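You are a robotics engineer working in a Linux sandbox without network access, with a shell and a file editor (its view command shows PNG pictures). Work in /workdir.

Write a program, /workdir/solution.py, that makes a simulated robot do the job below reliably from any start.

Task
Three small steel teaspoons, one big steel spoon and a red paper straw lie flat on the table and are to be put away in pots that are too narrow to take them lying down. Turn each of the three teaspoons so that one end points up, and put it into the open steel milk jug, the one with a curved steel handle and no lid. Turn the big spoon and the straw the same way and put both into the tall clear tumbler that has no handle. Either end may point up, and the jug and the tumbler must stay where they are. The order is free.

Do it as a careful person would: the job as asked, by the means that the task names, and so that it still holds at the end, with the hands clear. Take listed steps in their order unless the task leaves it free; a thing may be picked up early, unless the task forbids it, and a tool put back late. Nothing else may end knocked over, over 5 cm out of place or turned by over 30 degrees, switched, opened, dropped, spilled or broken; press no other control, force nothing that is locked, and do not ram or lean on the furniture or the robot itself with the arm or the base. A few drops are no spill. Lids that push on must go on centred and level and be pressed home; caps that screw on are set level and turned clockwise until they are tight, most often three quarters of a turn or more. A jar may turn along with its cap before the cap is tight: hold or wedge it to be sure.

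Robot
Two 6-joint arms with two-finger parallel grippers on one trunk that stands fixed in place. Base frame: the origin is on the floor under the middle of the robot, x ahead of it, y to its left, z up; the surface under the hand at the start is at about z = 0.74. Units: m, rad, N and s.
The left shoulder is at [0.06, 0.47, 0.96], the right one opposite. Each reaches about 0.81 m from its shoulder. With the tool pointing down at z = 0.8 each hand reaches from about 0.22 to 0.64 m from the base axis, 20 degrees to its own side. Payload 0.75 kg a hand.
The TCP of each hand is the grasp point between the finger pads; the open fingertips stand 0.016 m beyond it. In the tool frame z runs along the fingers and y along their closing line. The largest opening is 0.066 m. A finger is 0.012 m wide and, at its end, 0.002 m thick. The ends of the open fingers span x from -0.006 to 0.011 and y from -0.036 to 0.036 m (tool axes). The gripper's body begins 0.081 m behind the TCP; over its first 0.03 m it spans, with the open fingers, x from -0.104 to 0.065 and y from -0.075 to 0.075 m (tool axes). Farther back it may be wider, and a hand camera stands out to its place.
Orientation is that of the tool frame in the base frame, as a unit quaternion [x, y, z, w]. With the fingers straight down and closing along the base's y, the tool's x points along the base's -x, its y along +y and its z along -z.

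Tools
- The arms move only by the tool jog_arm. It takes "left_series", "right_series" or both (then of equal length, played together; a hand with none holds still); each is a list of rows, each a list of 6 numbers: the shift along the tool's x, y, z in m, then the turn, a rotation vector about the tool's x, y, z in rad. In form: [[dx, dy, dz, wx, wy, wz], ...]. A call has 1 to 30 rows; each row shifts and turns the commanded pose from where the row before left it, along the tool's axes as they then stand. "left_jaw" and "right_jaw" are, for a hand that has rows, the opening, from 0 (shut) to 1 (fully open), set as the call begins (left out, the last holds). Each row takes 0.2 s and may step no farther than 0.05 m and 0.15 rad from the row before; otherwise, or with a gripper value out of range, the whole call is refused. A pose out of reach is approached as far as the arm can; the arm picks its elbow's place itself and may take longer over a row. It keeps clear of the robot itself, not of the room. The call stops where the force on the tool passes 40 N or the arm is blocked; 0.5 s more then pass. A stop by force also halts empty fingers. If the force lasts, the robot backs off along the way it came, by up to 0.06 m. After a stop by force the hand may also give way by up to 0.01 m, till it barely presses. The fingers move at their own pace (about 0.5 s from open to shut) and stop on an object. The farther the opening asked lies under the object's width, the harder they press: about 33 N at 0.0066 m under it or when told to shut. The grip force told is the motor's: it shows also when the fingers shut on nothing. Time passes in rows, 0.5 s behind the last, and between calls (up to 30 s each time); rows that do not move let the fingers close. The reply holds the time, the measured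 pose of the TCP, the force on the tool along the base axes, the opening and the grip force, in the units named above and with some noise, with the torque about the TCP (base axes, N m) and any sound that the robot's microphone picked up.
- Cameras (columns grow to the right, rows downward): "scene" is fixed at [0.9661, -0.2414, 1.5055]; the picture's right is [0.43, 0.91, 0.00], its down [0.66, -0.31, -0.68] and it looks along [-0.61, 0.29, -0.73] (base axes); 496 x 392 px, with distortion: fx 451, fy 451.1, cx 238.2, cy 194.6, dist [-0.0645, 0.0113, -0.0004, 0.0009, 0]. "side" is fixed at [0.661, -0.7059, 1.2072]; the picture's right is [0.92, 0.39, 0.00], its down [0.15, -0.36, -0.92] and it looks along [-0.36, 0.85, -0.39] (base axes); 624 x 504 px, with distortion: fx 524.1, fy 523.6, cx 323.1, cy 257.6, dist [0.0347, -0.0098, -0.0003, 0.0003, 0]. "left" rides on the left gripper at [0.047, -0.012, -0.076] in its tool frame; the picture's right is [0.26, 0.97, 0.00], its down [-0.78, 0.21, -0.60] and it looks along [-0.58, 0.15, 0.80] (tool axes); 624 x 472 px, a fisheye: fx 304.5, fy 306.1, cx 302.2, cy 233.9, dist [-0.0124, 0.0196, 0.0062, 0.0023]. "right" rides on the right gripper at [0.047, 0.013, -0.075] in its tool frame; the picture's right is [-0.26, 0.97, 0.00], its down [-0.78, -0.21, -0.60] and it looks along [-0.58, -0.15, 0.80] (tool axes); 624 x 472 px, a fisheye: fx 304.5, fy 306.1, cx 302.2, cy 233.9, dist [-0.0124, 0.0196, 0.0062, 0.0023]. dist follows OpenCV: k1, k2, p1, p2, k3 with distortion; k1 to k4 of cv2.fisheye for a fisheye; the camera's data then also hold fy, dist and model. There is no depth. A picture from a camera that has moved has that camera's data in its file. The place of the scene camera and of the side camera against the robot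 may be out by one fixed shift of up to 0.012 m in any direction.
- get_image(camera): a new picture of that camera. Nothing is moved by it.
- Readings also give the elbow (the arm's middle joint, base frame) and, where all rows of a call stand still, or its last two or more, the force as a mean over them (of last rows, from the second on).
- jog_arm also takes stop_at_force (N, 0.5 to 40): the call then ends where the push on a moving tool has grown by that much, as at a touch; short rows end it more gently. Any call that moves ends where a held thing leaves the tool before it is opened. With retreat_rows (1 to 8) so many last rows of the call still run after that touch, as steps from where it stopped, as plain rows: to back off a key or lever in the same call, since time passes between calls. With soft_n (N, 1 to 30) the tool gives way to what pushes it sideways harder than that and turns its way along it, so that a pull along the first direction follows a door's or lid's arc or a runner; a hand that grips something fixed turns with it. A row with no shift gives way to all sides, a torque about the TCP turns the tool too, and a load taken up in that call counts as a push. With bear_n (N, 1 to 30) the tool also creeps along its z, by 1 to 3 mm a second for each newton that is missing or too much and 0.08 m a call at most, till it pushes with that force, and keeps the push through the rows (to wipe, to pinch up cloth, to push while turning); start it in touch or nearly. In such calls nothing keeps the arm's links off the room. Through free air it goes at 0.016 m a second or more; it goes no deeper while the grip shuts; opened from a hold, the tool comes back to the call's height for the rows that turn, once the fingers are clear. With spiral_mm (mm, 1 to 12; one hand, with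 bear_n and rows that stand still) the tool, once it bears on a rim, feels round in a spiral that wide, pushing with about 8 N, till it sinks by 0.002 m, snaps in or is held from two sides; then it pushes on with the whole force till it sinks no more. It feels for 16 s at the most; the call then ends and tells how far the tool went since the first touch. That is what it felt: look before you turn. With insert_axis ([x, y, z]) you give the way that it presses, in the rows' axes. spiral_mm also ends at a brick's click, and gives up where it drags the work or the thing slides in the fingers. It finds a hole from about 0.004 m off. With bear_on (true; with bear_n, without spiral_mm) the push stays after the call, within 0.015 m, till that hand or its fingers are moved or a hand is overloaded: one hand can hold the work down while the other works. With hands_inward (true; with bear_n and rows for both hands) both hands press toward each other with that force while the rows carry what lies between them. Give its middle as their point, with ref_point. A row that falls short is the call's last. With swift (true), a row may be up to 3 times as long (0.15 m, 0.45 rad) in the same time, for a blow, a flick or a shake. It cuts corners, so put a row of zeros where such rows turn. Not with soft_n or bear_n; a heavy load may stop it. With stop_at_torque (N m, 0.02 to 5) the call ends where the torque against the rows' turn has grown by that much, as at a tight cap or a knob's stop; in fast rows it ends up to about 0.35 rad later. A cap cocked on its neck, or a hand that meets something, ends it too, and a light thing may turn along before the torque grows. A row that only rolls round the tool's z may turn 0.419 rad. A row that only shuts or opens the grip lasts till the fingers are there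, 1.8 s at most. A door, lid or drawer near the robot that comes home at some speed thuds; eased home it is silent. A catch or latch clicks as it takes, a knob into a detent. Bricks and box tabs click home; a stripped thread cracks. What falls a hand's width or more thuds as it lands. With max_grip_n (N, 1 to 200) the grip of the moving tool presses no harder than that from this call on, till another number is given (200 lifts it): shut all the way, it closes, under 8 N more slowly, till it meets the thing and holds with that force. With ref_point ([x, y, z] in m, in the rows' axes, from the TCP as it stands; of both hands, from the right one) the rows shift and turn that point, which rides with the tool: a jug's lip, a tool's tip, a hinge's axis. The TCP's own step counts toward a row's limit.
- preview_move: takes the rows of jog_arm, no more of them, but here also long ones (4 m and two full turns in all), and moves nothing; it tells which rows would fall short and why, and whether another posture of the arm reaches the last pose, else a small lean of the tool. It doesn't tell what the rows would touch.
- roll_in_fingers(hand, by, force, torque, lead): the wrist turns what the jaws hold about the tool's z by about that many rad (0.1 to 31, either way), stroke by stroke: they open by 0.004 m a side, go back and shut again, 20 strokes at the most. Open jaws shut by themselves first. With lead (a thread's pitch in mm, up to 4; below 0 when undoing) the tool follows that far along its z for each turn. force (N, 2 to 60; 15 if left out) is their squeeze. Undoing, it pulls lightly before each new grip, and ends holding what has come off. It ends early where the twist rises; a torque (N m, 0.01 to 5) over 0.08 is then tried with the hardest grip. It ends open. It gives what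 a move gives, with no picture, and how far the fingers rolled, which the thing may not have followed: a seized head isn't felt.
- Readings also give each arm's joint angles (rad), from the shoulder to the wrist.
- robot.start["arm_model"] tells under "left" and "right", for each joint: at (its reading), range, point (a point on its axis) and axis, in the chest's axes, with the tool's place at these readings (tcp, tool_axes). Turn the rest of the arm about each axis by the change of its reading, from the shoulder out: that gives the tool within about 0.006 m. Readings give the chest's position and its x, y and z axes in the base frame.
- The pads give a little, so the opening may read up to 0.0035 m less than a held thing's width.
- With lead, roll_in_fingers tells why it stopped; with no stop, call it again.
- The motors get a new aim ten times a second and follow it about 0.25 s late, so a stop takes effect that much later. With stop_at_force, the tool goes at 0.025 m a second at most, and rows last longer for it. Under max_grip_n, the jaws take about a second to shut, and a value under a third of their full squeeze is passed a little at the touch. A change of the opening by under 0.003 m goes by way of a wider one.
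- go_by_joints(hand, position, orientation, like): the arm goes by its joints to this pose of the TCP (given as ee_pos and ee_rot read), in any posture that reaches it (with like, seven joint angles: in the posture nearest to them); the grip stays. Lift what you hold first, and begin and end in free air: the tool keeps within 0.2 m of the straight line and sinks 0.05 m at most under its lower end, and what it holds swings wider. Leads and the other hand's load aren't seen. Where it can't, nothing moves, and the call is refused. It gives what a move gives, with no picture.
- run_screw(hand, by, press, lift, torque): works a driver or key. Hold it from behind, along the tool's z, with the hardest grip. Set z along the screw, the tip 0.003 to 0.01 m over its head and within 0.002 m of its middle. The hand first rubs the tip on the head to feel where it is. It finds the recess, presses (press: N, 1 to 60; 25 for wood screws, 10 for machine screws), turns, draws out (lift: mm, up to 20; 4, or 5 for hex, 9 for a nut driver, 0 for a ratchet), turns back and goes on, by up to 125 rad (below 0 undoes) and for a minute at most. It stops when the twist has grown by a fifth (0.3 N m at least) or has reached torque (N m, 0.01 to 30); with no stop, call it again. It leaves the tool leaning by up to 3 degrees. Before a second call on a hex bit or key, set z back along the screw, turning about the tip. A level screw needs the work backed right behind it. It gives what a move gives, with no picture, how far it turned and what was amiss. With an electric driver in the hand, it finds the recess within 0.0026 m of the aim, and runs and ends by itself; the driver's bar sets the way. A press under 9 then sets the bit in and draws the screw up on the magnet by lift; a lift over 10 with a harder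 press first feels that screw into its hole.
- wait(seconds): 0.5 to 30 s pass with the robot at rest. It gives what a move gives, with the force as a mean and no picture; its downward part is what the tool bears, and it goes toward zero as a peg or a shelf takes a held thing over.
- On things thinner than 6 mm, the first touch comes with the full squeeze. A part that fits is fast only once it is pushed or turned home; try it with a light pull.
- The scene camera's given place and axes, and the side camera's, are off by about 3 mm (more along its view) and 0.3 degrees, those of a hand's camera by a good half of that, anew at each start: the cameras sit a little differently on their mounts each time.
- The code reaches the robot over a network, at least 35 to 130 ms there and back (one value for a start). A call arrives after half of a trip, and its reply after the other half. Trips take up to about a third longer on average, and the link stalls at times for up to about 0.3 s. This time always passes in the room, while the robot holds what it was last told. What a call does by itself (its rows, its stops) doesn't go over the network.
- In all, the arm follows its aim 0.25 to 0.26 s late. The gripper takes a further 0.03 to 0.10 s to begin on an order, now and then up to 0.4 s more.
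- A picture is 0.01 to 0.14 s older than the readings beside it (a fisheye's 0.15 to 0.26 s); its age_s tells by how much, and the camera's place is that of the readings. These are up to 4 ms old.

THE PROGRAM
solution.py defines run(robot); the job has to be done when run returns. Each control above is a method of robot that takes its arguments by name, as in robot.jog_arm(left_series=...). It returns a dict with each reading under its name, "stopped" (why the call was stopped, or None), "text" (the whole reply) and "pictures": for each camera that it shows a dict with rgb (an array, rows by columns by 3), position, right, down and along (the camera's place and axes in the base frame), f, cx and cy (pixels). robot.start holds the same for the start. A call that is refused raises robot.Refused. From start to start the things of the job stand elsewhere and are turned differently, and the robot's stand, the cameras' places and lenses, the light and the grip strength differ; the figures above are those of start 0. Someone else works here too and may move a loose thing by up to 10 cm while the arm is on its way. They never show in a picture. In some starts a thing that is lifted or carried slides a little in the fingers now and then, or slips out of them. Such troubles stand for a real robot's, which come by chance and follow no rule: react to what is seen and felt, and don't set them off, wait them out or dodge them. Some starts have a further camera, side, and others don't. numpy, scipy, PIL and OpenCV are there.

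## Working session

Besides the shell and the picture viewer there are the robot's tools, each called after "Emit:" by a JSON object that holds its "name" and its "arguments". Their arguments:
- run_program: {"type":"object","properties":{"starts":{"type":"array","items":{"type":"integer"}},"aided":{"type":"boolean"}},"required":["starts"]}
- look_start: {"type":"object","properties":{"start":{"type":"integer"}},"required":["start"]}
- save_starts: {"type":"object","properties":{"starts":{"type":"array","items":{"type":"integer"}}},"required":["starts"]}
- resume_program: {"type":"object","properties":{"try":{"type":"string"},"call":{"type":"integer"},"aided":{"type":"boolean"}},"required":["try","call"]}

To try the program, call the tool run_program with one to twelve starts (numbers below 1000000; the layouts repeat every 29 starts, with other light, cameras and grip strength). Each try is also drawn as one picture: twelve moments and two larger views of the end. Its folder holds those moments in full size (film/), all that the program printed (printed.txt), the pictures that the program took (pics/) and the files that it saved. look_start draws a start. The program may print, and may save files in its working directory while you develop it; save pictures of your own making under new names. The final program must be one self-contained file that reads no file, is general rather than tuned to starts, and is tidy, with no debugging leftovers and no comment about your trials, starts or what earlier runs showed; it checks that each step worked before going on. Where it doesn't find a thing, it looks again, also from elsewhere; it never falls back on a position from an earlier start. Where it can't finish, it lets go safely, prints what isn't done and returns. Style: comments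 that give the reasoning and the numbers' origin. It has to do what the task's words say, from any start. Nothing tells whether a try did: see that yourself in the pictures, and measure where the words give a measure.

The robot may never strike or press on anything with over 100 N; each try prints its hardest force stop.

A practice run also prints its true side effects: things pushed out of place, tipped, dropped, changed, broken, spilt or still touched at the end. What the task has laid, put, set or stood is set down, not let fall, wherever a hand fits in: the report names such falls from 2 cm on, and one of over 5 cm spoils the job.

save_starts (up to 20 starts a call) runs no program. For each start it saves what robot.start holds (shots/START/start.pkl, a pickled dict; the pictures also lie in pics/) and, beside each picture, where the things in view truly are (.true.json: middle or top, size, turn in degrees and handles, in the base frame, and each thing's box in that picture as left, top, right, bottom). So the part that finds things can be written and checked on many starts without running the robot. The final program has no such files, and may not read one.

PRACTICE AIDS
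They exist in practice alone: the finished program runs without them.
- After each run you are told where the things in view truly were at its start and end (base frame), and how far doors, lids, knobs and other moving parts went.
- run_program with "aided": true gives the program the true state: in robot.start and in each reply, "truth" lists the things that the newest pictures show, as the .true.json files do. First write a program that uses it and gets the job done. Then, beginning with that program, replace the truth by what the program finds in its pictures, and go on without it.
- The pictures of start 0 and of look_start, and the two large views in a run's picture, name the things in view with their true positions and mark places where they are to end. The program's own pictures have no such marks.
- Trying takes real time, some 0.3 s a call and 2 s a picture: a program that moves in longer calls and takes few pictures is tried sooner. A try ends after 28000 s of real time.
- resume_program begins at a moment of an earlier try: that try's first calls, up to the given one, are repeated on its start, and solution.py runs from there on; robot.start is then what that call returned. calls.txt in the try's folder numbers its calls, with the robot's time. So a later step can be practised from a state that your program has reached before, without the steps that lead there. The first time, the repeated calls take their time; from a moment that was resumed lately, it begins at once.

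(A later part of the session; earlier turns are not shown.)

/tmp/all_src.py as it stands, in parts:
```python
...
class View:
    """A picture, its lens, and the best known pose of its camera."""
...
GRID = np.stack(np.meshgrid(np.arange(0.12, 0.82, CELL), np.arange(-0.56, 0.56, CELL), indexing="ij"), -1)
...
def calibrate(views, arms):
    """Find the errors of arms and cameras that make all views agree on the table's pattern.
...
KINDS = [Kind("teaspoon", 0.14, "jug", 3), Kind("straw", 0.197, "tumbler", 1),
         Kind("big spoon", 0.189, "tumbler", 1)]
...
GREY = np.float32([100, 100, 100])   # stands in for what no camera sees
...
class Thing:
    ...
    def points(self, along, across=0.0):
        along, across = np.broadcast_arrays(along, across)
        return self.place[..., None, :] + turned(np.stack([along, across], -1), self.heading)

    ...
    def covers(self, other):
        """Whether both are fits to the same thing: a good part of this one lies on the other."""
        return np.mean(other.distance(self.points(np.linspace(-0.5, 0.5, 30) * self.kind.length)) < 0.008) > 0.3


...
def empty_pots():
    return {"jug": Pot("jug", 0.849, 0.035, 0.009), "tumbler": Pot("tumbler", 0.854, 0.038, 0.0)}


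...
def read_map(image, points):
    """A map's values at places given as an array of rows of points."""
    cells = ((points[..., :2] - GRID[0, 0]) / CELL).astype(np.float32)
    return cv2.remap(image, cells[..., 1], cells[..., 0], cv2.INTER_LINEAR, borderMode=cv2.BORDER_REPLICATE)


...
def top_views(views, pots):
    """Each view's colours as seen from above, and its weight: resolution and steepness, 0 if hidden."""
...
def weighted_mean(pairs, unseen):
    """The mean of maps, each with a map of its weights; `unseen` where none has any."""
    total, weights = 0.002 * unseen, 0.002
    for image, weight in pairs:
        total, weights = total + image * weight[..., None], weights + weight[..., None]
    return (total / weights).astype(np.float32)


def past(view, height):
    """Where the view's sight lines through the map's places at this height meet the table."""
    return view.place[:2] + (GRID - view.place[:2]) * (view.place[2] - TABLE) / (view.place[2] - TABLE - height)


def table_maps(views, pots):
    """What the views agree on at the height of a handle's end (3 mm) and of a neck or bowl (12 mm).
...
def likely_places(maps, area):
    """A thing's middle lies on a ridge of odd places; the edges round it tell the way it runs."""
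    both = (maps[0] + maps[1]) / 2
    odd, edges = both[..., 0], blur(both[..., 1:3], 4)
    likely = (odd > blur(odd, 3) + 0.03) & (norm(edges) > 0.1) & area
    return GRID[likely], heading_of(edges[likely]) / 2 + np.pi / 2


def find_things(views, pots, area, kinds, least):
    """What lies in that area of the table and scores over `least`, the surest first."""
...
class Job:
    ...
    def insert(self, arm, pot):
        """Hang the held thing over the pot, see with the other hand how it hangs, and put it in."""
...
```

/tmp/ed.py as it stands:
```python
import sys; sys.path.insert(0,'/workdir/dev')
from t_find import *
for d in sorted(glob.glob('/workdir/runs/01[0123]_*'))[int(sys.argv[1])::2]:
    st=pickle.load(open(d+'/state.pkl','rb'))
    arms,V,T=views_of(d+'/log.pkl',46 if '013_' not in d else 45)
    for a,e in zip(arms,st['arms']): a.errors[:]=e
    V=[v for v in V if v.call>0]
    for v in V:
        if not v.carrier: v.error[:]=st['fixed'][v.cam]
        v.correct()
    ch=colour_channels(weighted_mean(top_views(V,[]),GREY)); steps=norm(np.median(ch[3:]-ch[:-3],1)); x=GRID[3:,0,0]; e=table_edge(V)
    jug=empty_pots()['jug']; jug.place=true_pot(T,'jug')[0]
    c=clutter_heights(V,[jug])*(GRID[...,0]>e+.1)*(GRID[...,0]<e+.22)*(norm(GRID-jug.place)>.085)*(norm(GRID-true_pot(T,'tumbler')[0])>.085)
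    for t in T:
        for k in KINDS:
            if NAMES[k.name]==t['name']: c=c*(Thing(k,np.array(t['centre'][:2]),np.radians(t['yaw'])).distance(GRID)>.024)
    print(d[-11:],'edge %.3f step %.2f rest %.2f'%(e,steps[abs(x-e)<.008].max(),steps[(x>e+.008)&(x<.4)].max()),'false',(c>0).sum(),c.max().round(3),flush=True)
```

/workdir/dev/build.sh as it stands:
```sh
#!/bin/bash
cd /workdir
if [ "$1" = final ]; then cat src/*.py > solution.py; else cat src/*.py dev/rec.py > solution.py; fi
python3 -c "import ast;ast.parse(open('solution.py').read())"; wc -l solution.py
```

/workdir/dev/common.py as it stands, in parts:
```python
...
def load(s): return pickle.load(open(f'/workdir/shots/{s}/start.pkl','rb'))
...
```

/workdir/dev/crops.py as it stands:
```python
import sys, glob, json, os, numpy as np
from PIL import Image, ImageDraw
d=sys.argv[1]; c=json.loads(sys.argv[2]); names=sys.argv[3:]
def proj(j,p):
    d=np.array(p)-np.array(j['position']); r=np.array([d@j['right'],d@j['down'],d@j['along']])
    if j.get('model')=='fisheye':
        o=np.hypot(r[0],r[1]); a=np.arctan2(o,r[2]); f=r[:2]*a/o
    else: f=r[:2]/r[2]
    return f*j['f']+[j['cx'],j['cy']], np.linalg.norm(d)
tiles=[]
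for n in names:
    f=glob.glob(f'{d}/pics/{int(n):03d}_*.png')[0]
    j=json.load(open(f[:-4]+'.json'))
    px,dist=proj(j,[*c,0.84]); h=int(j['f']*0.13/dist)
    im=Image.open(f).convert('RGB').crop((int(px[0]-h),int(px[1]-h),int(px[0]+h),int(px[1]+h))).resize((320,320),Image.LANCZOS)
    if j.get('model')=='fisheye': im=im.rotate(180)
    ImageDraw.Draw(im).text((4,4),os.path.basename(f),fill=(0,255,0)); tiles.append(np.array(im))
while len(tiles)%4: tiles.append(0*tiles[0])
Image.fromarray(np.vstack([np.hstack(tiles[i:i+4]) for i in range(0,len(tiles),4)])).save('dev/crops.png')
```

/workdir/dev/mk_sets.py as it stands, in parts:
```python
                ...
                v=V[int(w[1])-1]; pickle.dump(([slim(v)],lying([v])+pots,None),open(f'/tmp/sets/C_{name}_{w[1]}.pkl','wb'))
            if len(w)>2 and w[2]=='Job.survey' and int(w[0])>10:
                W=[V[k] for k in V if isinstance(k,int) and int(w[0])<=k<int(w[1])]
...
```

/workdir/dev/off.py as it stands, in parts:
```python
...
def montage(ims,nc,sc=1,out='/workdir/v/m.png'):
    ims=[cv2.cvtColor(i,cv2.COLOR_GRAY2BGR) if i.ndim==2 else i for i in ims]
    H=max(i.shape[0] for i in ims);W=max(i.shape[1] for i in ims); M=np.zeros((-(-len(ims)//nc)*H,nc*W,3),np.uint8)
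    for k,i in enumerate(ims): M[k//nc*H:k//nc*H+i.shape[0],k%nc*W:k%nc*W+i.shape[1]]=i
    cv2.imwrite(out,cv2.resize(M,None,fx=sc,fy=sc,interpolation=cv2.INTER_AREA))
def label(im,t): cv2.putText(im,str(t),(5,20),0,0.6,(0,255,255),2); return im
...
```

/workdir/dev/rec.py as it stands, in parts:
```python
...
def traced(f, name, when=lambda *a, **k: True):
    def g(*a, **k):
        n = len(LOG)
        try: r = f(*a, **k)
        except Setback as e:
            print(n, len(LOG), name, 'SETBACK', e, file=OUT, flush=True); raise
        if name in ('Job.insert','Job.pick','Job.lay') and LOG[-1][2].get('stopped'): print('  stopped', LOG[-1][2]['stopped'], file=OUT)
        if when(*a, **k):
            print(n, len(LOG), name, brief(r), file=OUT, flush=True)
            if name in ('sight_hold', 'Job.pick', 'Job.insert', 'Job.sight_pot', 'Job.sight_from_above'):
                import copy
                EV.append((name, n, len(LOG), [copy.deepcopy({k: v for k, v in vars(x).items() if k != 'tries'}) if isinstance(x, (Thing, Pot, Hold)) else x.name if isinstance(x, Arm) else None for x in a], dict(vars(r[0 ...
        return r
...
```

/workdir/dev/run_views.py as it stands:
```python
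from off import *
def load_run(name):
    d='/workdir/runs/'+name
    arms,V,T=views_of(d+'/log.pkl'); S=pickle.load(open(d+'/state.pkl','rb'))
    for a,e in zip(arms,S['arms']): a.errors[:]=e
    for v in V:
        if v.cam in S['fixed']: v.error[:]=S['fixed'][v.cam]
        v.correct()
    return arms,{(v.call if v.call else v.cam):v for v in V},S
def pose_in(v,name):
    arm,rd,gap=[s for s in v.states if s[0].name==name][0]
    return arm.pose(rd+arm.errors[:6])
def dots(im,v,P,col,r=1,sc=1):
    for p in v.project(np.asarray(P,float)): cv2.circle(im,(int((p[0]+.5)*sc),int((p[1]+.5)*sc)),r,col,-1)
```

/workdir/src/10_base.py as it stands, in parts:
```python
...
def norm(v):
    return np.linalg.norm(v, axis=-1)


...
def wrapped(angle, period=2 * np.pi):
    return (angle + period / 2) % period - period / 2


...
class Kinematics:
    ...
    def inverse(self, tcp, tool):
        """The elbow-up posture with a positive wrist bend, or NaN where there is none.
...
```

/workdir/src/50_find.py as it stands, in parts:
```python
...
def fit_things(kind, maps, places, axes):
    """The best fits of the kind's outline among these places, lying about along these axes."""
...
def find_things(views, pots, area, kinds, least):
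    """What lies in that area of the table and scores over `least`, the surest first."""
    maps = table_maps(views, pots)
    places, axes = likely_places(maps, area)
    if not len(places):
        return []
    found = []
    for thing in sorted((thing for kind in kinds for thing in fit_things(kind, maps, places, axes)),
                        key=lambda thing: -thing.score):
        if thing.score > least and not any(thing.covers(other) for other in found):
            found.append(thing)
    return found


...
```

```bash
cd /workdir && sed -i 's/\[\*c,0.84\]/[*c[:2],c[2] if len(c)>2 else 0.84]/' dev/crops.py && python3 dev/crops.py runs/016_start503 '[0.294,0.189,0.745]' 119 133 136 140 143 148 151 159 176 177 294 297 && cat dev/off.py | head -40; ls dev/*.pkl 2>/dev/null; ls /workdir; cat dev/t_find2.py | head -60
```

```text
"""offline helpers: rebuild views from a log"""
import sys,glob,pickle,numpy as np,cv2,time
src=''.join(open(f).read() for f in sorted(glob.glob('/workdir/src/*.py')))
exec(compile(src,'/tmp/all_src.py','exec')); open('/tmp/all_src.py','w').write(src)
np.set_printoptions(precision=3,suppress=True,linewidth=200)
class Fake:
    def __init__(s,start): s.start=start
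def views_of(path,upto=None):
    L=pickle.load(open(path,'rb')); S=L[0][2]; arms=[Arm(Fake(S),h) for h in('left','right')]; by={a.name:a for a in arms}
    V=[]; T={}; fixed={}
    def add(r,n):
        for c,p in r['pictures'].items():
            v=View(p,arms,by.get(c),np.zeros(6) if c in by else fixed.setdefault(c,np.zeros(6))); v.cam=c; v.call=n; v.truth=r.get('truth'); V.append(v)
        for t in r.get('truth',[]): T.setdefault((t['name'],tuple(t['centre'])),t)
    add(S,0)
    for n,(c,kw,r) in enumerate(L[1:upto],1):
        if c=='get_image': add(r,n)
        elif 'left_ee_pos' in r:
            for a in arms: a.note(r)
    return arms,V,list(T.values())
def bgr(v): return np.clip(v.rgb[:,:,::-1],0,255).astype(np.uint8).copy()
def montage(ims,nc,sc=1,out='/workdir/v/m.png'):
    ims=[cv2.cvtColor(i,cv2.COLOR_GRAY2BGR) if i.ndim==2 else i for i in ims]
    H=max(i.shape[0] for i in ims);W=max(i.shape[1] for i in ims); M=np.zeros((-(-len(ims)//nc)*H,nc*W,3),np.uint8)
    for k,i in enumerate(ims): M[k//nc*H:k//nc*H+i.shape[0],k%nc*W:k%nc*W+i.shape[1]]=i
    cv2.imwrite(out,cv2.resize(M,None,fx=sc,fy=sc,interpolation=cv2.INTER_AREA))
def label(im,t): cv2.putText(im,str(t),(5,20),0,0.6,(0,255,255),2); return im
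def load_cal(s):
    d=f"/workdir/runs/005_start{s}" if isinstance(s,int) else "/workdir/runs/"+s
    arms,V,T=views_of(d+"/log.pkl",None if d.split("/")[-1][:3] in("005","007") else 45)
    ea,ev=pickle.load(open(d+"/cal.pkl",'rb'))
    for a,e in zip(arms,ea): a.errors[:]=e
    for v,e in zip(V,ev): v.error[:]=e
    for v in V: v.correct()
    return arms,V,T
dev
pics
runs
shots
solution.py
src
start0
v
import sys; sys.path.insert(0,'/workdir/dev')
from t_find import *
import off
for s in sys.argv[1:]:
    T,edges,maps=pickle.load(open(f'/tmp/cache_{s}.pkl','rb')); t=time.time(); pots=empty_pots(); out=''
    P=GRID[::2,::2].reshape(-1,2); P=P[(P[:,0]>.22)&(np.abs(P[:,1])<.45)]
    for n,p in pots.items():
        c,y=true_pot(T,n); o=true_pot(T,'jug' if n!='jug' else 'tumbler')[0]
        a=fit_rim(p,edges,P[norm(P-c)<.02]); b=fit_rim(p,edges,P[norm(P-o)<.02]); f=fit_rim(p,edges,P[(norm(P-o)>.04)&(norm(P-c)>.04)])
        p.place=a[1]; out+=f' {n} {a[0]:.2f} other {b[0]:.2f} false {f[0]:.2f} {((a[1]-c)*1000).round()} {(np.degrees(a[2])-y)%360:.0f}'
    print(s,out,'%.0f'%(time.time()-t))
    off.table_maps=lambda *a:maps
    F=find_things(None,None)[:7]
    print('    ',' '.join(f'{th.kind.name[0]} {th.score:.2f} {err(T,th)}' if max(np.abs(err(T,th)[0]))<20 else f'X{th.kind.name[0]} {th.score:.2f} {th.place.round(2)}' for th in F),'%.0f'%(time.time()-t))
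```

View /workdir/dev/crops.png

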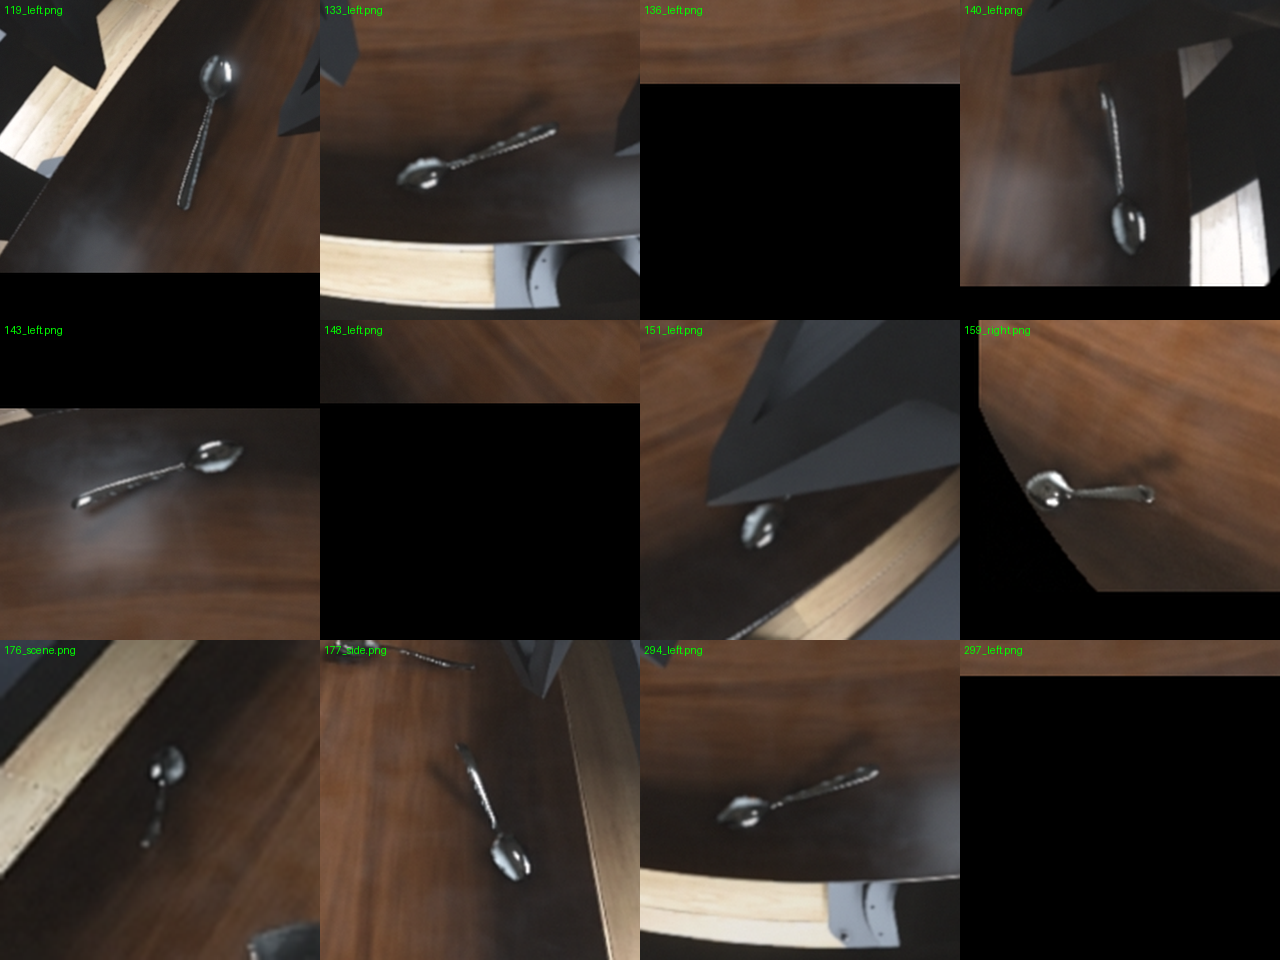

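```bash
cd /workdir && cp solution.py dev/final_v1.py && cp -r src dev/src_v1 && sed -n 104,122p runs/016_start503/calls.txt | tr '\n' ';'; dev/build.sh; for s in 504 508; do ls runs/016_start$s/pics/*.png | xargs -n1 basename | sort -n | sed 's/.png//' | tr '\n' ' '; echo; done; cat dev/o.sh
```

```text
104 207.8 s jog_arm;105 209.8 s jog_arm;106 210.6 s go_by_joints;107 215.4 s jog_arm;108 216.5 s wait;109 216.6 s get_image;110 218.9 s jog_arm;111 220.0 s wait;112 220.1 s get_image;113 223.6 s jog_arm;114 224.7 s wait;115 224.8 s get_image;116 229.9 s jog_arm;117 231.0 s wait;118 231.1 s get_image;119 238.4 s jog_arm;120 239.6 s jog_arm;121 240.7 s wait;122 240.8 s get_image;1698 solution.py
000_left 000_right 000_scene 000_side 007_left 010_left 014_left 018_left 023_left 027_left 030_right 034_right 037_right 041_right 046_right 050_right 052_scene 053_side 058_left 074_right 077_right 094_left 095_right 096_scene 097_side 101_left 115_right 119_right 135_left 136_right 137_scene 138_side 141_left 155_right 158_right 174_left 175_right 176_scene 177_side 180_right 194_left 197_left 212_left 218_right 235_right 250_left 253_left 257_left 260_left 264_left 267_left 272_right 275_right 278_right 281_right 285_right 289_right 291_scene 292_side 297_right 310_left 313_left 327_left 333_left 336_left 339_left 342_left 346_left 349_left 354_right 357_right 360_right 363_right 367_right 370_right 372_scene 373_side 
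000_left 000_right 000_scene 000_side 007_left 011_left 014_left 018_left 023_left 027_left 030_right 034_right 037_right 041_right 046_right 050_right 052_scene 053_side 059_left 074_right 077_right 094_left 095_right 096_scene 097_side 101_left 115_right 118_right 135_left 136_right 137_scene 138_side 141_left 154_left 157_left 171_right 174_right 189_left 190_right 191_scene 192_side 195_right 208_left 212_left 226_left 232_right 245_left 248_left 263_left 269_left 272_left 275_left 278_left 283_left 286_left 290_right 293_right 296_right 300_right 304_right 307_right 309_scene 310_side 
#!/bin/bash
# compact trace
grep -v -E "Job.(survey|sight_pot|pick|insert|lay) None|sight_over_pot \\.|stray_beside False|sight_from_above True" /workdir/runs/$1/out.txt | sed -E 's/^[0-9]+ //; s/teaspoon/t/g; s/big spoon/B/g; s/straw/S/g; s/ +/ /g; s/\[ /[/g; s/0\.([0-9])/.\1/g; s/find_things/F/; s/plan_insertion.*h(-?[0-9]+).*/I\1/; s/; the commanded pose.*//; s/sight_hold/H/; s/fit_rim/rim/; s/sight_standing/stand/;s/plan_pick <plan/P/' | cut -c1-230 | awk '{if($2=="F"||$2=="calibrate"||$0~/SETBACK/) printf "\n%s",$0; else {$1=""; printf " |%s",$0}} END{print ""}'
```

Emit:
{"name": "resume_program", "arguments": {"try": "016_start503", "call": 106, "aided": true}}

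```text
start 503: the program ran to its end; ended at 844 s after 302 calls; force stops 0; side effects: none; picture: runs/017_start503/film.png
truly, at the start (base frame, m): teaspoon middle [0.37, -0.021, 0.747], turned -10.0 degrees; steel milk jug middle [0.52, -0.017, 0.795], turned 2.0 degrees; teaspoon middle [0.399, 0.08, 0.747], turned 11.0 degrees; teaspoon middle [0.388, 0.222, 0.747], turned 97.0 degrees; dessert spoon middle [0.342, -0.11, 0.749], turned 162.0 degrees; tall tumbler middle [0.661, -0.055, 0.798], turned -36.0 degrees; paper straw middle [0.476, -0.302, 0.743], turned 93.0 degrees; frother switch middle [0.525, -0.41, 0.769], slid to 0.0 (shut 0.0, open 0.008); battery milk frother middle [0.525, -0.399, 0.753], turned -90.0 degrees; espresso cup middle [0.68, -0.27, 0.768], turned -120.0 degrees
truly, at the end (base frame, m): teaspoon middle [0.506, -0.02, 0.809], turned 153.0 degrees; steel milk jug middle [0.52, -0.017, 0.795], turned 2.0 degrees; teaspoon middle [0.518, -0.02, 0.811], turned 151.0 degrees; teaspoon middle [0.512, -0.027, 0.81], turned 160.0 degrees; dessert spoon middle [0.67, -0.036, 0.832], turned -125.0 degrees; tall tumbler middle [0.661, -0.055, 0.798], turned -36.0 degrees; paper straw middle [0.685, -0.064, 0.84], turned 10.0 degrees; frother switch middle [0.525, -0.41, 0.769], slid to 0.0 (shut 0.0, open 0.008); battery milk frother middle [0.525, -0.399, 0.753], turned -90.0 degrees; frother whisk middle [0.525, -0.53, 0.753], turned to -0.0 degrees (shut 0.0, open 360.0)
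truly, parts that move: frother switch slides from 0 (shut) to 8 (open) mm: 0 at the start, 0 to 0 on the way, 0 at the end; frother whisk turns from 0 (shut) to 360 (open) degrees: -0 at the start, -0 to -0 on the way, -0 at the end; moka pot lid turns from 0 (shut) to 112 (open) degrees: -0 at the start, -0 to -0 on the way, -0 at the end; hot plate dial turns from -170 (shut) to 0 (open) degrees: -170 at the start, -170 to -170 on the way, -170 at the end
Not done: 1 x teaspoon not seen to go into the jug
```

```bash
cd /workdir && python3 dev/crops.py runs/016_start504 '[0.46,0.08,0.83]' 119 158 333 339 346 360 372 373 && cp dev/crops.png dev/c1.png && python3 dev/crops.py runs/016_start508 '[0.575,0.175,0.85]' 74 77 115 118 171 174 269 278 && python3 -c "
from PIL import Image; import numpy as np
Image.fromarray(np.vstack([np.array(Image.open('dev/c1.png')),np.array(Image.open('dev/crops.png'))])).save('dev/crops.png')"
```

```text
(no output)
```

View /workdir/dev/crops.png

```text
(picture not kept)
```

```bash
cd /workdir && dev/o.sh 017_start503 | cut -c1-420 | head -30; ls runs/017_start503; python3 - <<'EOF'
import pickle
L=pickle.load(open('/workdir/runs/017_start503/log.pkl','rb'))
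for t in L[0][2].get('truth',[]): 
    if 'spoon' in t['name']: print(t)
for c,kw,r in L[1:45]:
    for t in r.get('truth',[]):
        if t['name']=='teaspoon' and abs(t['centre'][0]-.29)<.04: print(t); raise SystemExit
EOF
```

```text
43 calibrate .842 | rim [.220 [.502 -.019] 3.110] | rim [.144 [.657 -.056] -.020] | weak [<t [.525 -.534] 267 s.23>]
43 F [<t [.309 .208] 110 s.59> <S [.477 -.307] 90 s.58> <B [.34 -.112] 163 s.48> <t [.371 -.023] 350 s.38>] | table_edge .226 | P 2.3 left [-.024 .209 0. 0. ] True>
47 F [<t [.31 .207] 108 s.61>] | I-20 | H [<hold tip [-94.59 0. 26.261] pitch 9.8> .860] | rim [.110 [.501 -.017] 3.150] | I-20 | weak [<t [.641 .056] 233 s.26>]
78 F [] | P 2.2 left [-.024 .314 0. 0. ] True> | weak [<t [.32 -.108] 169 s.23>]
81 F [<t [.367 -.022] 351 s.72>] | I-20 | H [<hold tip [-81.537 0. 49.668] pitch 25.0> .805] | rim [.169 [.5 -.018] 3.060] | I-20 | weak [<t [.64 .056] 231 s.33>]
111 F [] | P 1.0 right [.059 0. 3.142 0. ] True>
114 F [<S [.475 -.301] 94 s.52>] | I50 | H [<hold tip [-167.932 0. 15.019] pitch 1.6> .850] | rim [.205 [.656 -.056] -.030] | I50 | stand .990 | P 1.3 right [-.032 .209 0. 0. ] True>
148 F [<B [.339 -.11 ] 163 s.64>] | I50 | H [<hold tip [-13.68 0. 3.724] pitch 8.1> .778] | rim [.116 [.657 -.057] -.070] | I50 | stand .987
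220 calibrate .900 | rim [.211 [.498 -.019] 3.150] | rim [.133 [.659 -.056] .000] | weak [<t [.523 -.533] 264 s.24>]
220 F [] | table_edge .226
261 calibrate .890 | rim [.190 [.5 -.019] 3.150] | rim [.124 [.658 -.056] -.020] | weak [<t [.525 -.531] 266 s.24>]
261 F [] | table_edge .226
301 calibrate .882 | rim [.215 [.501 -.019] 3.130] | rim [.110 [.656 -.056] -.020]
301 F [] | table_edge .226 | 231
calls.txt
film
film.png
log.pkl
out.txt
pics
printed.txt
solution.py
state.pkl
{'name': 'teaspoon', 'centre': [0.37, -0.021, 0.747], 'size': [0.14, 0.029, 0.014], 'yaw': -10.0, 'tilt': 0, 'foot_top_z': [0.74, 0.754], 'handles': [[0.351, -0.018, 0.747]]}
{'name': 'teaspoon', 'centre': [0.518, -0.02, 0.811], 'size': [0.14, 0.029, 0.014], 'yaw': 152.0, 'tilt': 76, 'foot_top_z': [0.74, 0.882], 'handles': [[0.522, -0.022, 0.83]]}
{'name': 'teaspoon', 'centre': [0.31, 0.21, 0.747], 'size': [0.14, 0.029, 0.014], 'yaw': 111.0, 'tilt': 18, 'foot_top_z': [0.736, 0.759], 'handles': [[0.317, 0.192, 0.747]]}
{'name': 'dessert spoon', 'centre': [0.342, -0.11, 0.749], 'size': [0.189, 0.039, 0.018], 'yaw': 162.0, 'tilt': 0, 'foot_top_z': [0.74, 0.758], 'handles': [[0.367, -0.118, 0.748]]}
{'name': 'teaspoon', 'centre': [0.31, 0.21, 0.747], 'size': [0.14, 0.029, 0.014], 'yaw': 111.0, 'tilt': 18, 'foot_top_z': [0.736, 0.759], 'handles': [[0.317, 0.192, 0.747]]}
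```

```bash
cd /workdir/dev && cat > from_pics.py <<'EOF'
"""Rebuild survey views of an unlogged run from its pics (joint readings by IK), using a logged run of the same start for the arm model."""
from run_views import *
import json,os
from PIL import Image
def rebuild(run,logged,numbers):
    arms,V,S=load_run(logged); by={a.name:a for a in arms}
    mount={n:[v for v in V.values() if v.cam==n][0].mount for n in by}
    parked={n:[s[1] for s in [v for v in V.values() if v.cam=='scene' and v.call][0].states if s[0].name==n][0] for n in by}
    out=[]; fixed={k:v.copy() for k,v in S['fixed'].items()}
    for k in numbers:
        f=glob.glob(f'/workdir/runs/{run}/pics/{k:03d}_*.png')[0]; cam=f[:-4].split('_')[-1]
        p=json.load(open(f[:-4]+'.json')); p['rgb']=np.array(Image.open(f).convert('RGB'))
        for n,a in by.items(): a.reading=parked[n].copy(); a.gap=0.066
        if cam in by:
            ax=Rotation.from_matrix(np.column_stack([p['right'],p['down'],p['along']])).as_matrix()
            tool=ax@mount[cam][1].T; tcp=np.array(p['position'])-tool@mount[cam][0]
            by[cam].reading=by[cam].kin.inverse(tcp,tool); assert not np.isnan(by[cam].reading).any()
        v=View(p,arms,by.get(cam),fixed.get(cam,np.zeros(6))); v.cam=cam; v.call=k; out.append(v)
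    return arms,out
SURVEYS=[[133,136,140,143,148,151,156,159,162,166,170,174,176,177],[294,297,300,304,308,311,315,318,321,325,329,332,334,335],
 [340,343,346,349,353,356,360,363,366,369,373,376,378,379],[384,387,390,393,397,400,404,407,411,414,418,421,423,424]]
if __name__=='__main__':
    ims=[]
    for i,nums in enumerate(SURVEYS):
        arms,V=rebuild('016_start503','017_start503',nums); print('agree',calibrate(V,arms))
        pickle.dump((V,arms),open(f'/tmp/flip503_{i}.pkl','wb')) if False else None
        jug=empty_pots()['jug']; jug.place=np.array([.502,-.018])
        area=norm(GRID-[.294,.189])<.1
        print([(t.kind.name,t.place,round(np.degrees(t.heading)),round(t.score,2)) for t in find_things(V,[jug],area,KINDS,.05)][:3])
        for v in V:
            F=find_things([v],[jug],area,KINDS[:1],.2)
            if F and i==0: print('  single',v.call,v.cam,F[0].place,round(np.degrees(F[0].heading)),round(F[0].score,2))
        if i==0:
            tops=list(top_views(V,[jug]))
            for h in (0.002,0.006,0.012,0.018,0.024,0.03):
                m=weighted_mean(([read_map(im,past(v,h)) for im in pair] for v,pair in zip(V,tops)),GREY)
                c=m[87-30:87+30,374-48:374+48]
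                ims.append(label(cv2.resize(np.clip(c[:,:,::-1]*1.8,0,255).astype(np.uint8),None,fx=4,fy=4,interpolation=cv2.INTER_CUBIC),h))
    montage(ims,3)
EOF
python3 from_pics.py
```

```text
Traceback (most recent call last):
  File "/workdir/dev/from_pics.py", line 25, in <module>
    arms,V=rebuild('016_start503','017_start503',nums); print('agree',calibrate(V,arms))
           ~~~~~~~^^^^^^^^^^^^^^^^^^^^^^^^^^^^^^^^^^^^
  File "/workdir/dev/from_pics.py", line 8, in rebuild
    parked={n:[s[1] for s in [v for v in V.values() if v.cam=='scene' and v.call][0].states if s[0].name==n][0] for n in by}
                             ~~~~~~~~~~~~~~~~~~~~~~~~~~~~~~~~~~~~~~~~~~~~~~~~~~~~^^^
IndexError: list index out of range
```

View /workdir/v/m.png

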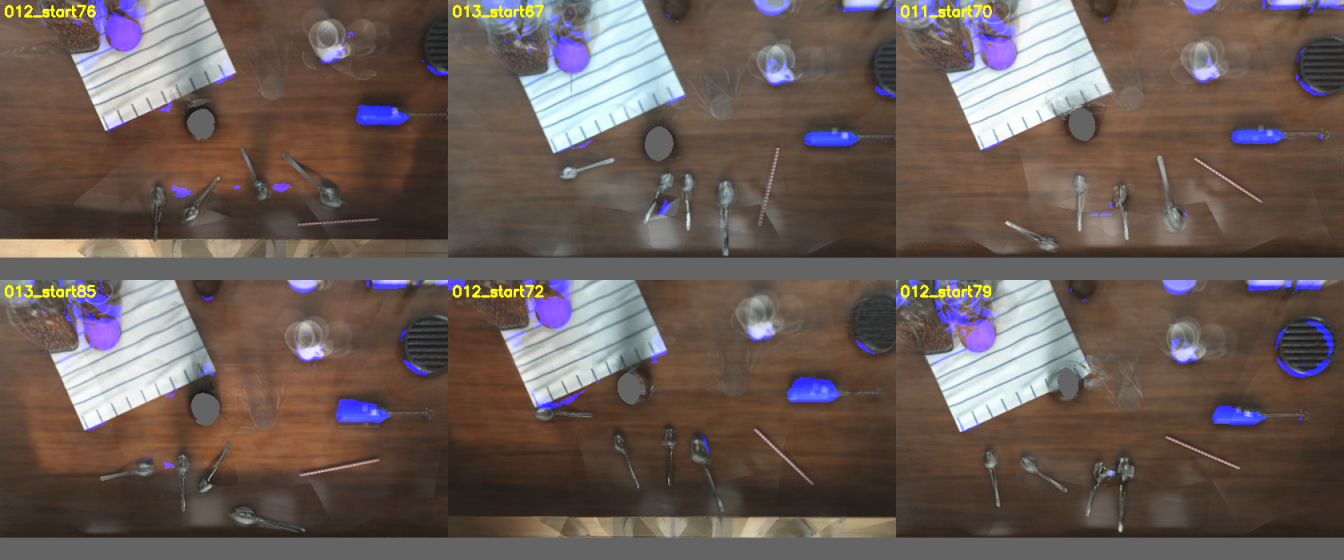

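```bash
cd /workdir/dev && python3 - <<'EOF'
s=open('from_pics.py').read()
s=s.replace("[v for v in V.values() if v.cam=='scene' and v.call][0]","[v for v in V.values() if v.cam==n and v.call][5]")
s=s.replace("fixed={k:v.copy() for k,v in S['fixed'].items()}","fixed={'scene':np.zeros(6),'side':np.zeros(6)}")
open('from_pics.py','w').write(s)
EOF
rm -f /workdir/v/m.png; python3 from_pics.py
```

```text
agree 0.8456549935149157
[('teaspoon', array([0.291, 0.19 ]), 104, 0.31), ('big spoon', array([0.224, 0.253]), 279, 0.1), ('teaspoon', array([0.218, 0.219]), 97, 0.08)]
  single 133 left [0.292 0.188] 109 0.54
  single 140 left [0.293 0.187] 101 0.39
  single 143 left [0.29  0.193] 290 0.25
  single 176 scene [0.294 0.18 ] 108 0.22
  single 177 side [0.29  0.198] 101 0.48
agree 0.8826008428657435
[('teaspoon', array([0.29 , 0.192]), 105, 0.32), ('big spoon', array([0.227, 0.23 ]), 280, 0.08), ('teaspoon', array([0.226, 0.12 ]), 80, 0.08)]
agree 0.8802177858439202
[('teaspoon', array([0.288, 0.19 ]), 107, 0.34), ('big spoon', array([0.21 , 0.183]), 61, 0.07), ('big spoon', array([0.321, 0.159]), 305, 0.07)]
agree 0.8961209730440499
[('teaspoon', array([0.293, 0.192]), 110, 0.3), ('big spoon', array([0.225, 0.229]), 280, 0.1), ('teaspoon', array([0.198, 0.152]), 355, 0.08)]
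```

View /workdir/v/m.png

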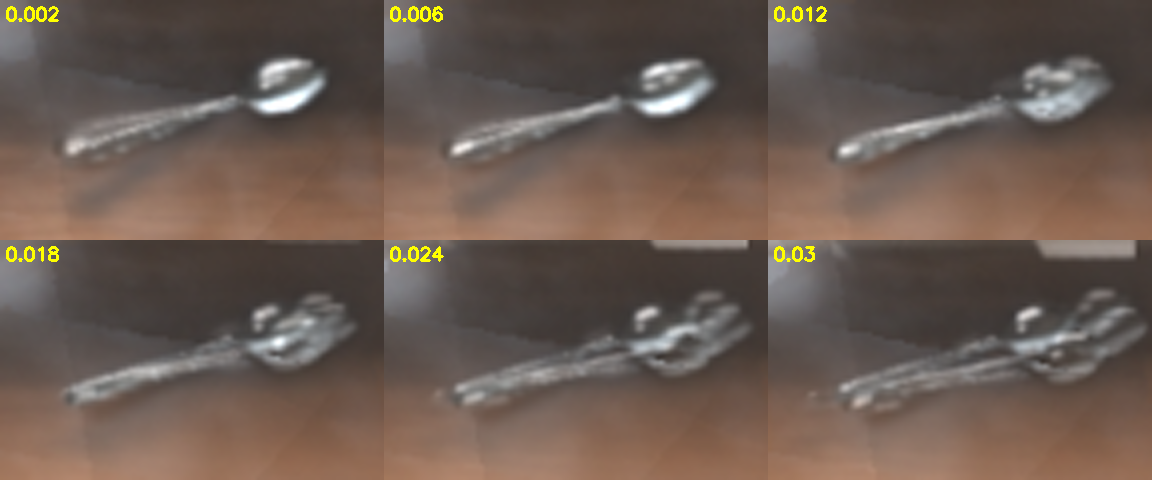

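```bash
cd /workdir && cat dev/ed.py && python3 - <<'EOF'
import sys; sys.path.insert(0,'dev')
p='src/50_find.py'; s=open(p).read()
old=s[s.index("    found = []\n    for thing in sorted((thing for kind in kinds"):s.index("        if thing.score > least and not any(thing.covers")]
new='''    low, high, redness = maps
    fits = [thing for kind in kinds for thing in fit_things(kind, maps, places, axes)]
    # A spoon that has fallen may lie face down: then its bowl is low and its handle's end high.
    # That is the rarer way, so it has to fit a tenth better.
    fits += [replace(thing, score=0.9 * thing.score) for kind in kinds if kind.is_spoon
             for thing in fit_things(kind, (high, low, redness), places, axes)]
    found = []
    for thing in sorted(fits, key=lambda thing: -thing.score):
'''
open(p,'w').write(s.replace(old,new))
EOF
cd dev && python3 from_pics.py; ls -d ../runs/01[1-4]_* | wc -l; nproc; free -g | head -2
```

```text
def sub(path,*pairs):
    s=open(path).read()
    for a,b in pairs:
        assert s.count(a)==1,(path,a,s.count(a))
        s=s.replace(a,b)
    open(path,'w').write(s)
def cut(path,a,b,new):
    s=open(path).read(); i=s.index(a); j=s.index(b,i) if b else len(s)
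    open(path,'w').write(s[:i]+new+s[j:])
agree 0.8456549935149157
[('teaspoon', array([0.291, 0.19 ]), 108, 0.43), ('big spoon', array([0.224, 0.253]), 279, 0.1), ('teaspoon', array([0.222, 0.15 ]), 84, 0.08)]
  single 133 left [0.292 0.188] 109 0.54
  single 140 left [0.293 0.187] 101 0.39
  single 143 left [0.29  0.193] 290 0.25
  single 159 right [0.3   0.195] 98 0.21
  single 176 scene [0.29  0.189] 107 0.38
  single 177 side [0.291 0.188] 107 0.54
agree 0.8826008428657435
[('teaspoon', array([0.291, 0.19 ]), 108, 0.46), ('big spoon', array([0.227, 0.23 ]), 280, 0.08), ('teaspoon', array([0.226, 0.12 ]), 80, 0.08)]
agree 0.8802177858439202
[('teaspoon', array([0.29 , 0.189]), 108, 0.46), ('big spoon', array([0.21 , 0.183]), 61, 0.07), ('big spoon', array([0.321, 0.159]), 305, 0.07)]
agree 0.8961209730440499
[('teaspoon', array([0.29, 0.19]), 108, 0.43), ('big spoon', array([0.225, 0.229]), 280, 0.1), ('teaspoon', array([0.198, 0.152]), 355, 0.08)]
40
2
               total        used        free      shared  buff/cache   available
Mem:               3           0           3           0           0           3
```

```bash
cd /workdir/dev && cat > t_flip.py <<'EOF'
from run_views import *
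def both(views,pots,area,kinds):
    maps=table_maps(views,pots); P,A=likely_places(maps,area)
    if not len(P): return [],[]
    low,high,red=maps
    up=[t for k in kinds for t in fit_things(k,maps,P,A)]
    dn=[replace(t,score=.9*t.score) for k in kinds if k.is_spoon for t in fit_things(k,(high,low,red),P,A)]
    def sel(f):
        o=[]
        for t in sorted(f,key=lambda t:-t.score):
            if t.score>.15 and not any(t.covers(x) for x in o): o.append(t)
        return o
    return sel(up),sel(up+dn)
NAMES={'teaspoon':'teaspoon','dessert spoon':'big spoon','paper straw':'straw'}
def truths(views):
    T={}
    for v in views:
        for t in v.truth or []:
            if t['name'] in NAMES and t['centre'][2]<.76: T[(t['name'],round(t['centre'][0],2),round(t['centre'][1],2))]=t
    return list(T.values())
def split(F,T):
    good=[];bad=[]
    for f in F:
        m=[t for t in T if NAMES[t['name']]==f.kind.name and norm(f.place-t['centre'][:2])<.025]
        (good if m else bad).append(f)
    return good,bad
R=[]
for name in sys.argv[2:]:
    arms,V,S=load_run(name); calls=sorted(k for k in V if isinstance(k,int))
    lines=open(f'/workdir/runs/{name}/out.txt').read().splitlines()
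    pots={}
    for e in S['ev']:
        for d in e[3]:
            if isinstance(d,dict) and 'rim' in d: p=empty_pots()[d['name']]; p.place=d['place']; pots[d['name']]=p
    off=np.min([norm(GRID-p.place) for p in pots.values()],0)
    for l in lines:
        w=l.split()
        if len(w)<3 or not w[0].isdigit(): continue
        vs=[V[k] for k in calls if int(w[0])<=k<int(w[1])]
        if w[2]=='Job.survey' and len(vs)>10:
            calibrate(vs,arms); res=both(vs,[pots['jug']],off>.045,KINDS); tag='survey'
        elif w[2]=='Job.stray_beside' and vs:
            res=both(vs,[pots['jug']],norm(GRID-pots['jug'].place)<.175,KINDS[:1]); tag='stray'
        elif w[2]=='Job.sight_from_above' and vs:
            e=[e for e in S['ev'] if e[0]==w[2] and e[1]==int(w[0])]
            if not e: continue
            th=e[0][3][2]; kind=[k for k in KINDS if k.name==th['kind']]
            if not kind[0].is_spoon: continue
            res=both(vs,[pots['jug']],norm(GRID-th['place'])<.13,kind); tag='close'
        else: continue
        T=truths(vs); (g0,b0),(g1,b1)=split(res[0],T),split(res[1],T)
        shifts=[(norm(a.points(np.array([-.018]))[0]-b.points(np.array([-.018]))[0]),abs(wrapped(a.heading-b.heading)),a.score,b.score) for a in g0 for b in g1 if a.kind is b.kind and norm(a.place-b.place)<.03]
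        R.append((name,tag,int(w[0]),len(g0),len(g1),[(f.score,f.kind.name,f.place) for f in b0[:1]],[(f.score,f.kind.name,f.place) for f in b1[:1]],shifts))
    pickle.dump(R,open(f'/tmp/flip_{sys.argv[1]}.pkl','wb'))
EOF
R=($(cd ../runs; ls -d 01[1-4]_*)); (OMP_NUM_THREADS=1 python3 t_flip.py a ${R[@]:0:20} > /tmp/fa.txt 2>&1 &  OMP_NUM_THREADS=1 python3 t_flip.py b ${R[@]:20:20} > /tmp/fb.txt 2>&1; wait); cat /tmp/fa.txt /tmp/fb.txt
```

```text
Still running in the background as job /tmp/bash_jobs.1000/1e57e9992f74 (pid 8543).
```

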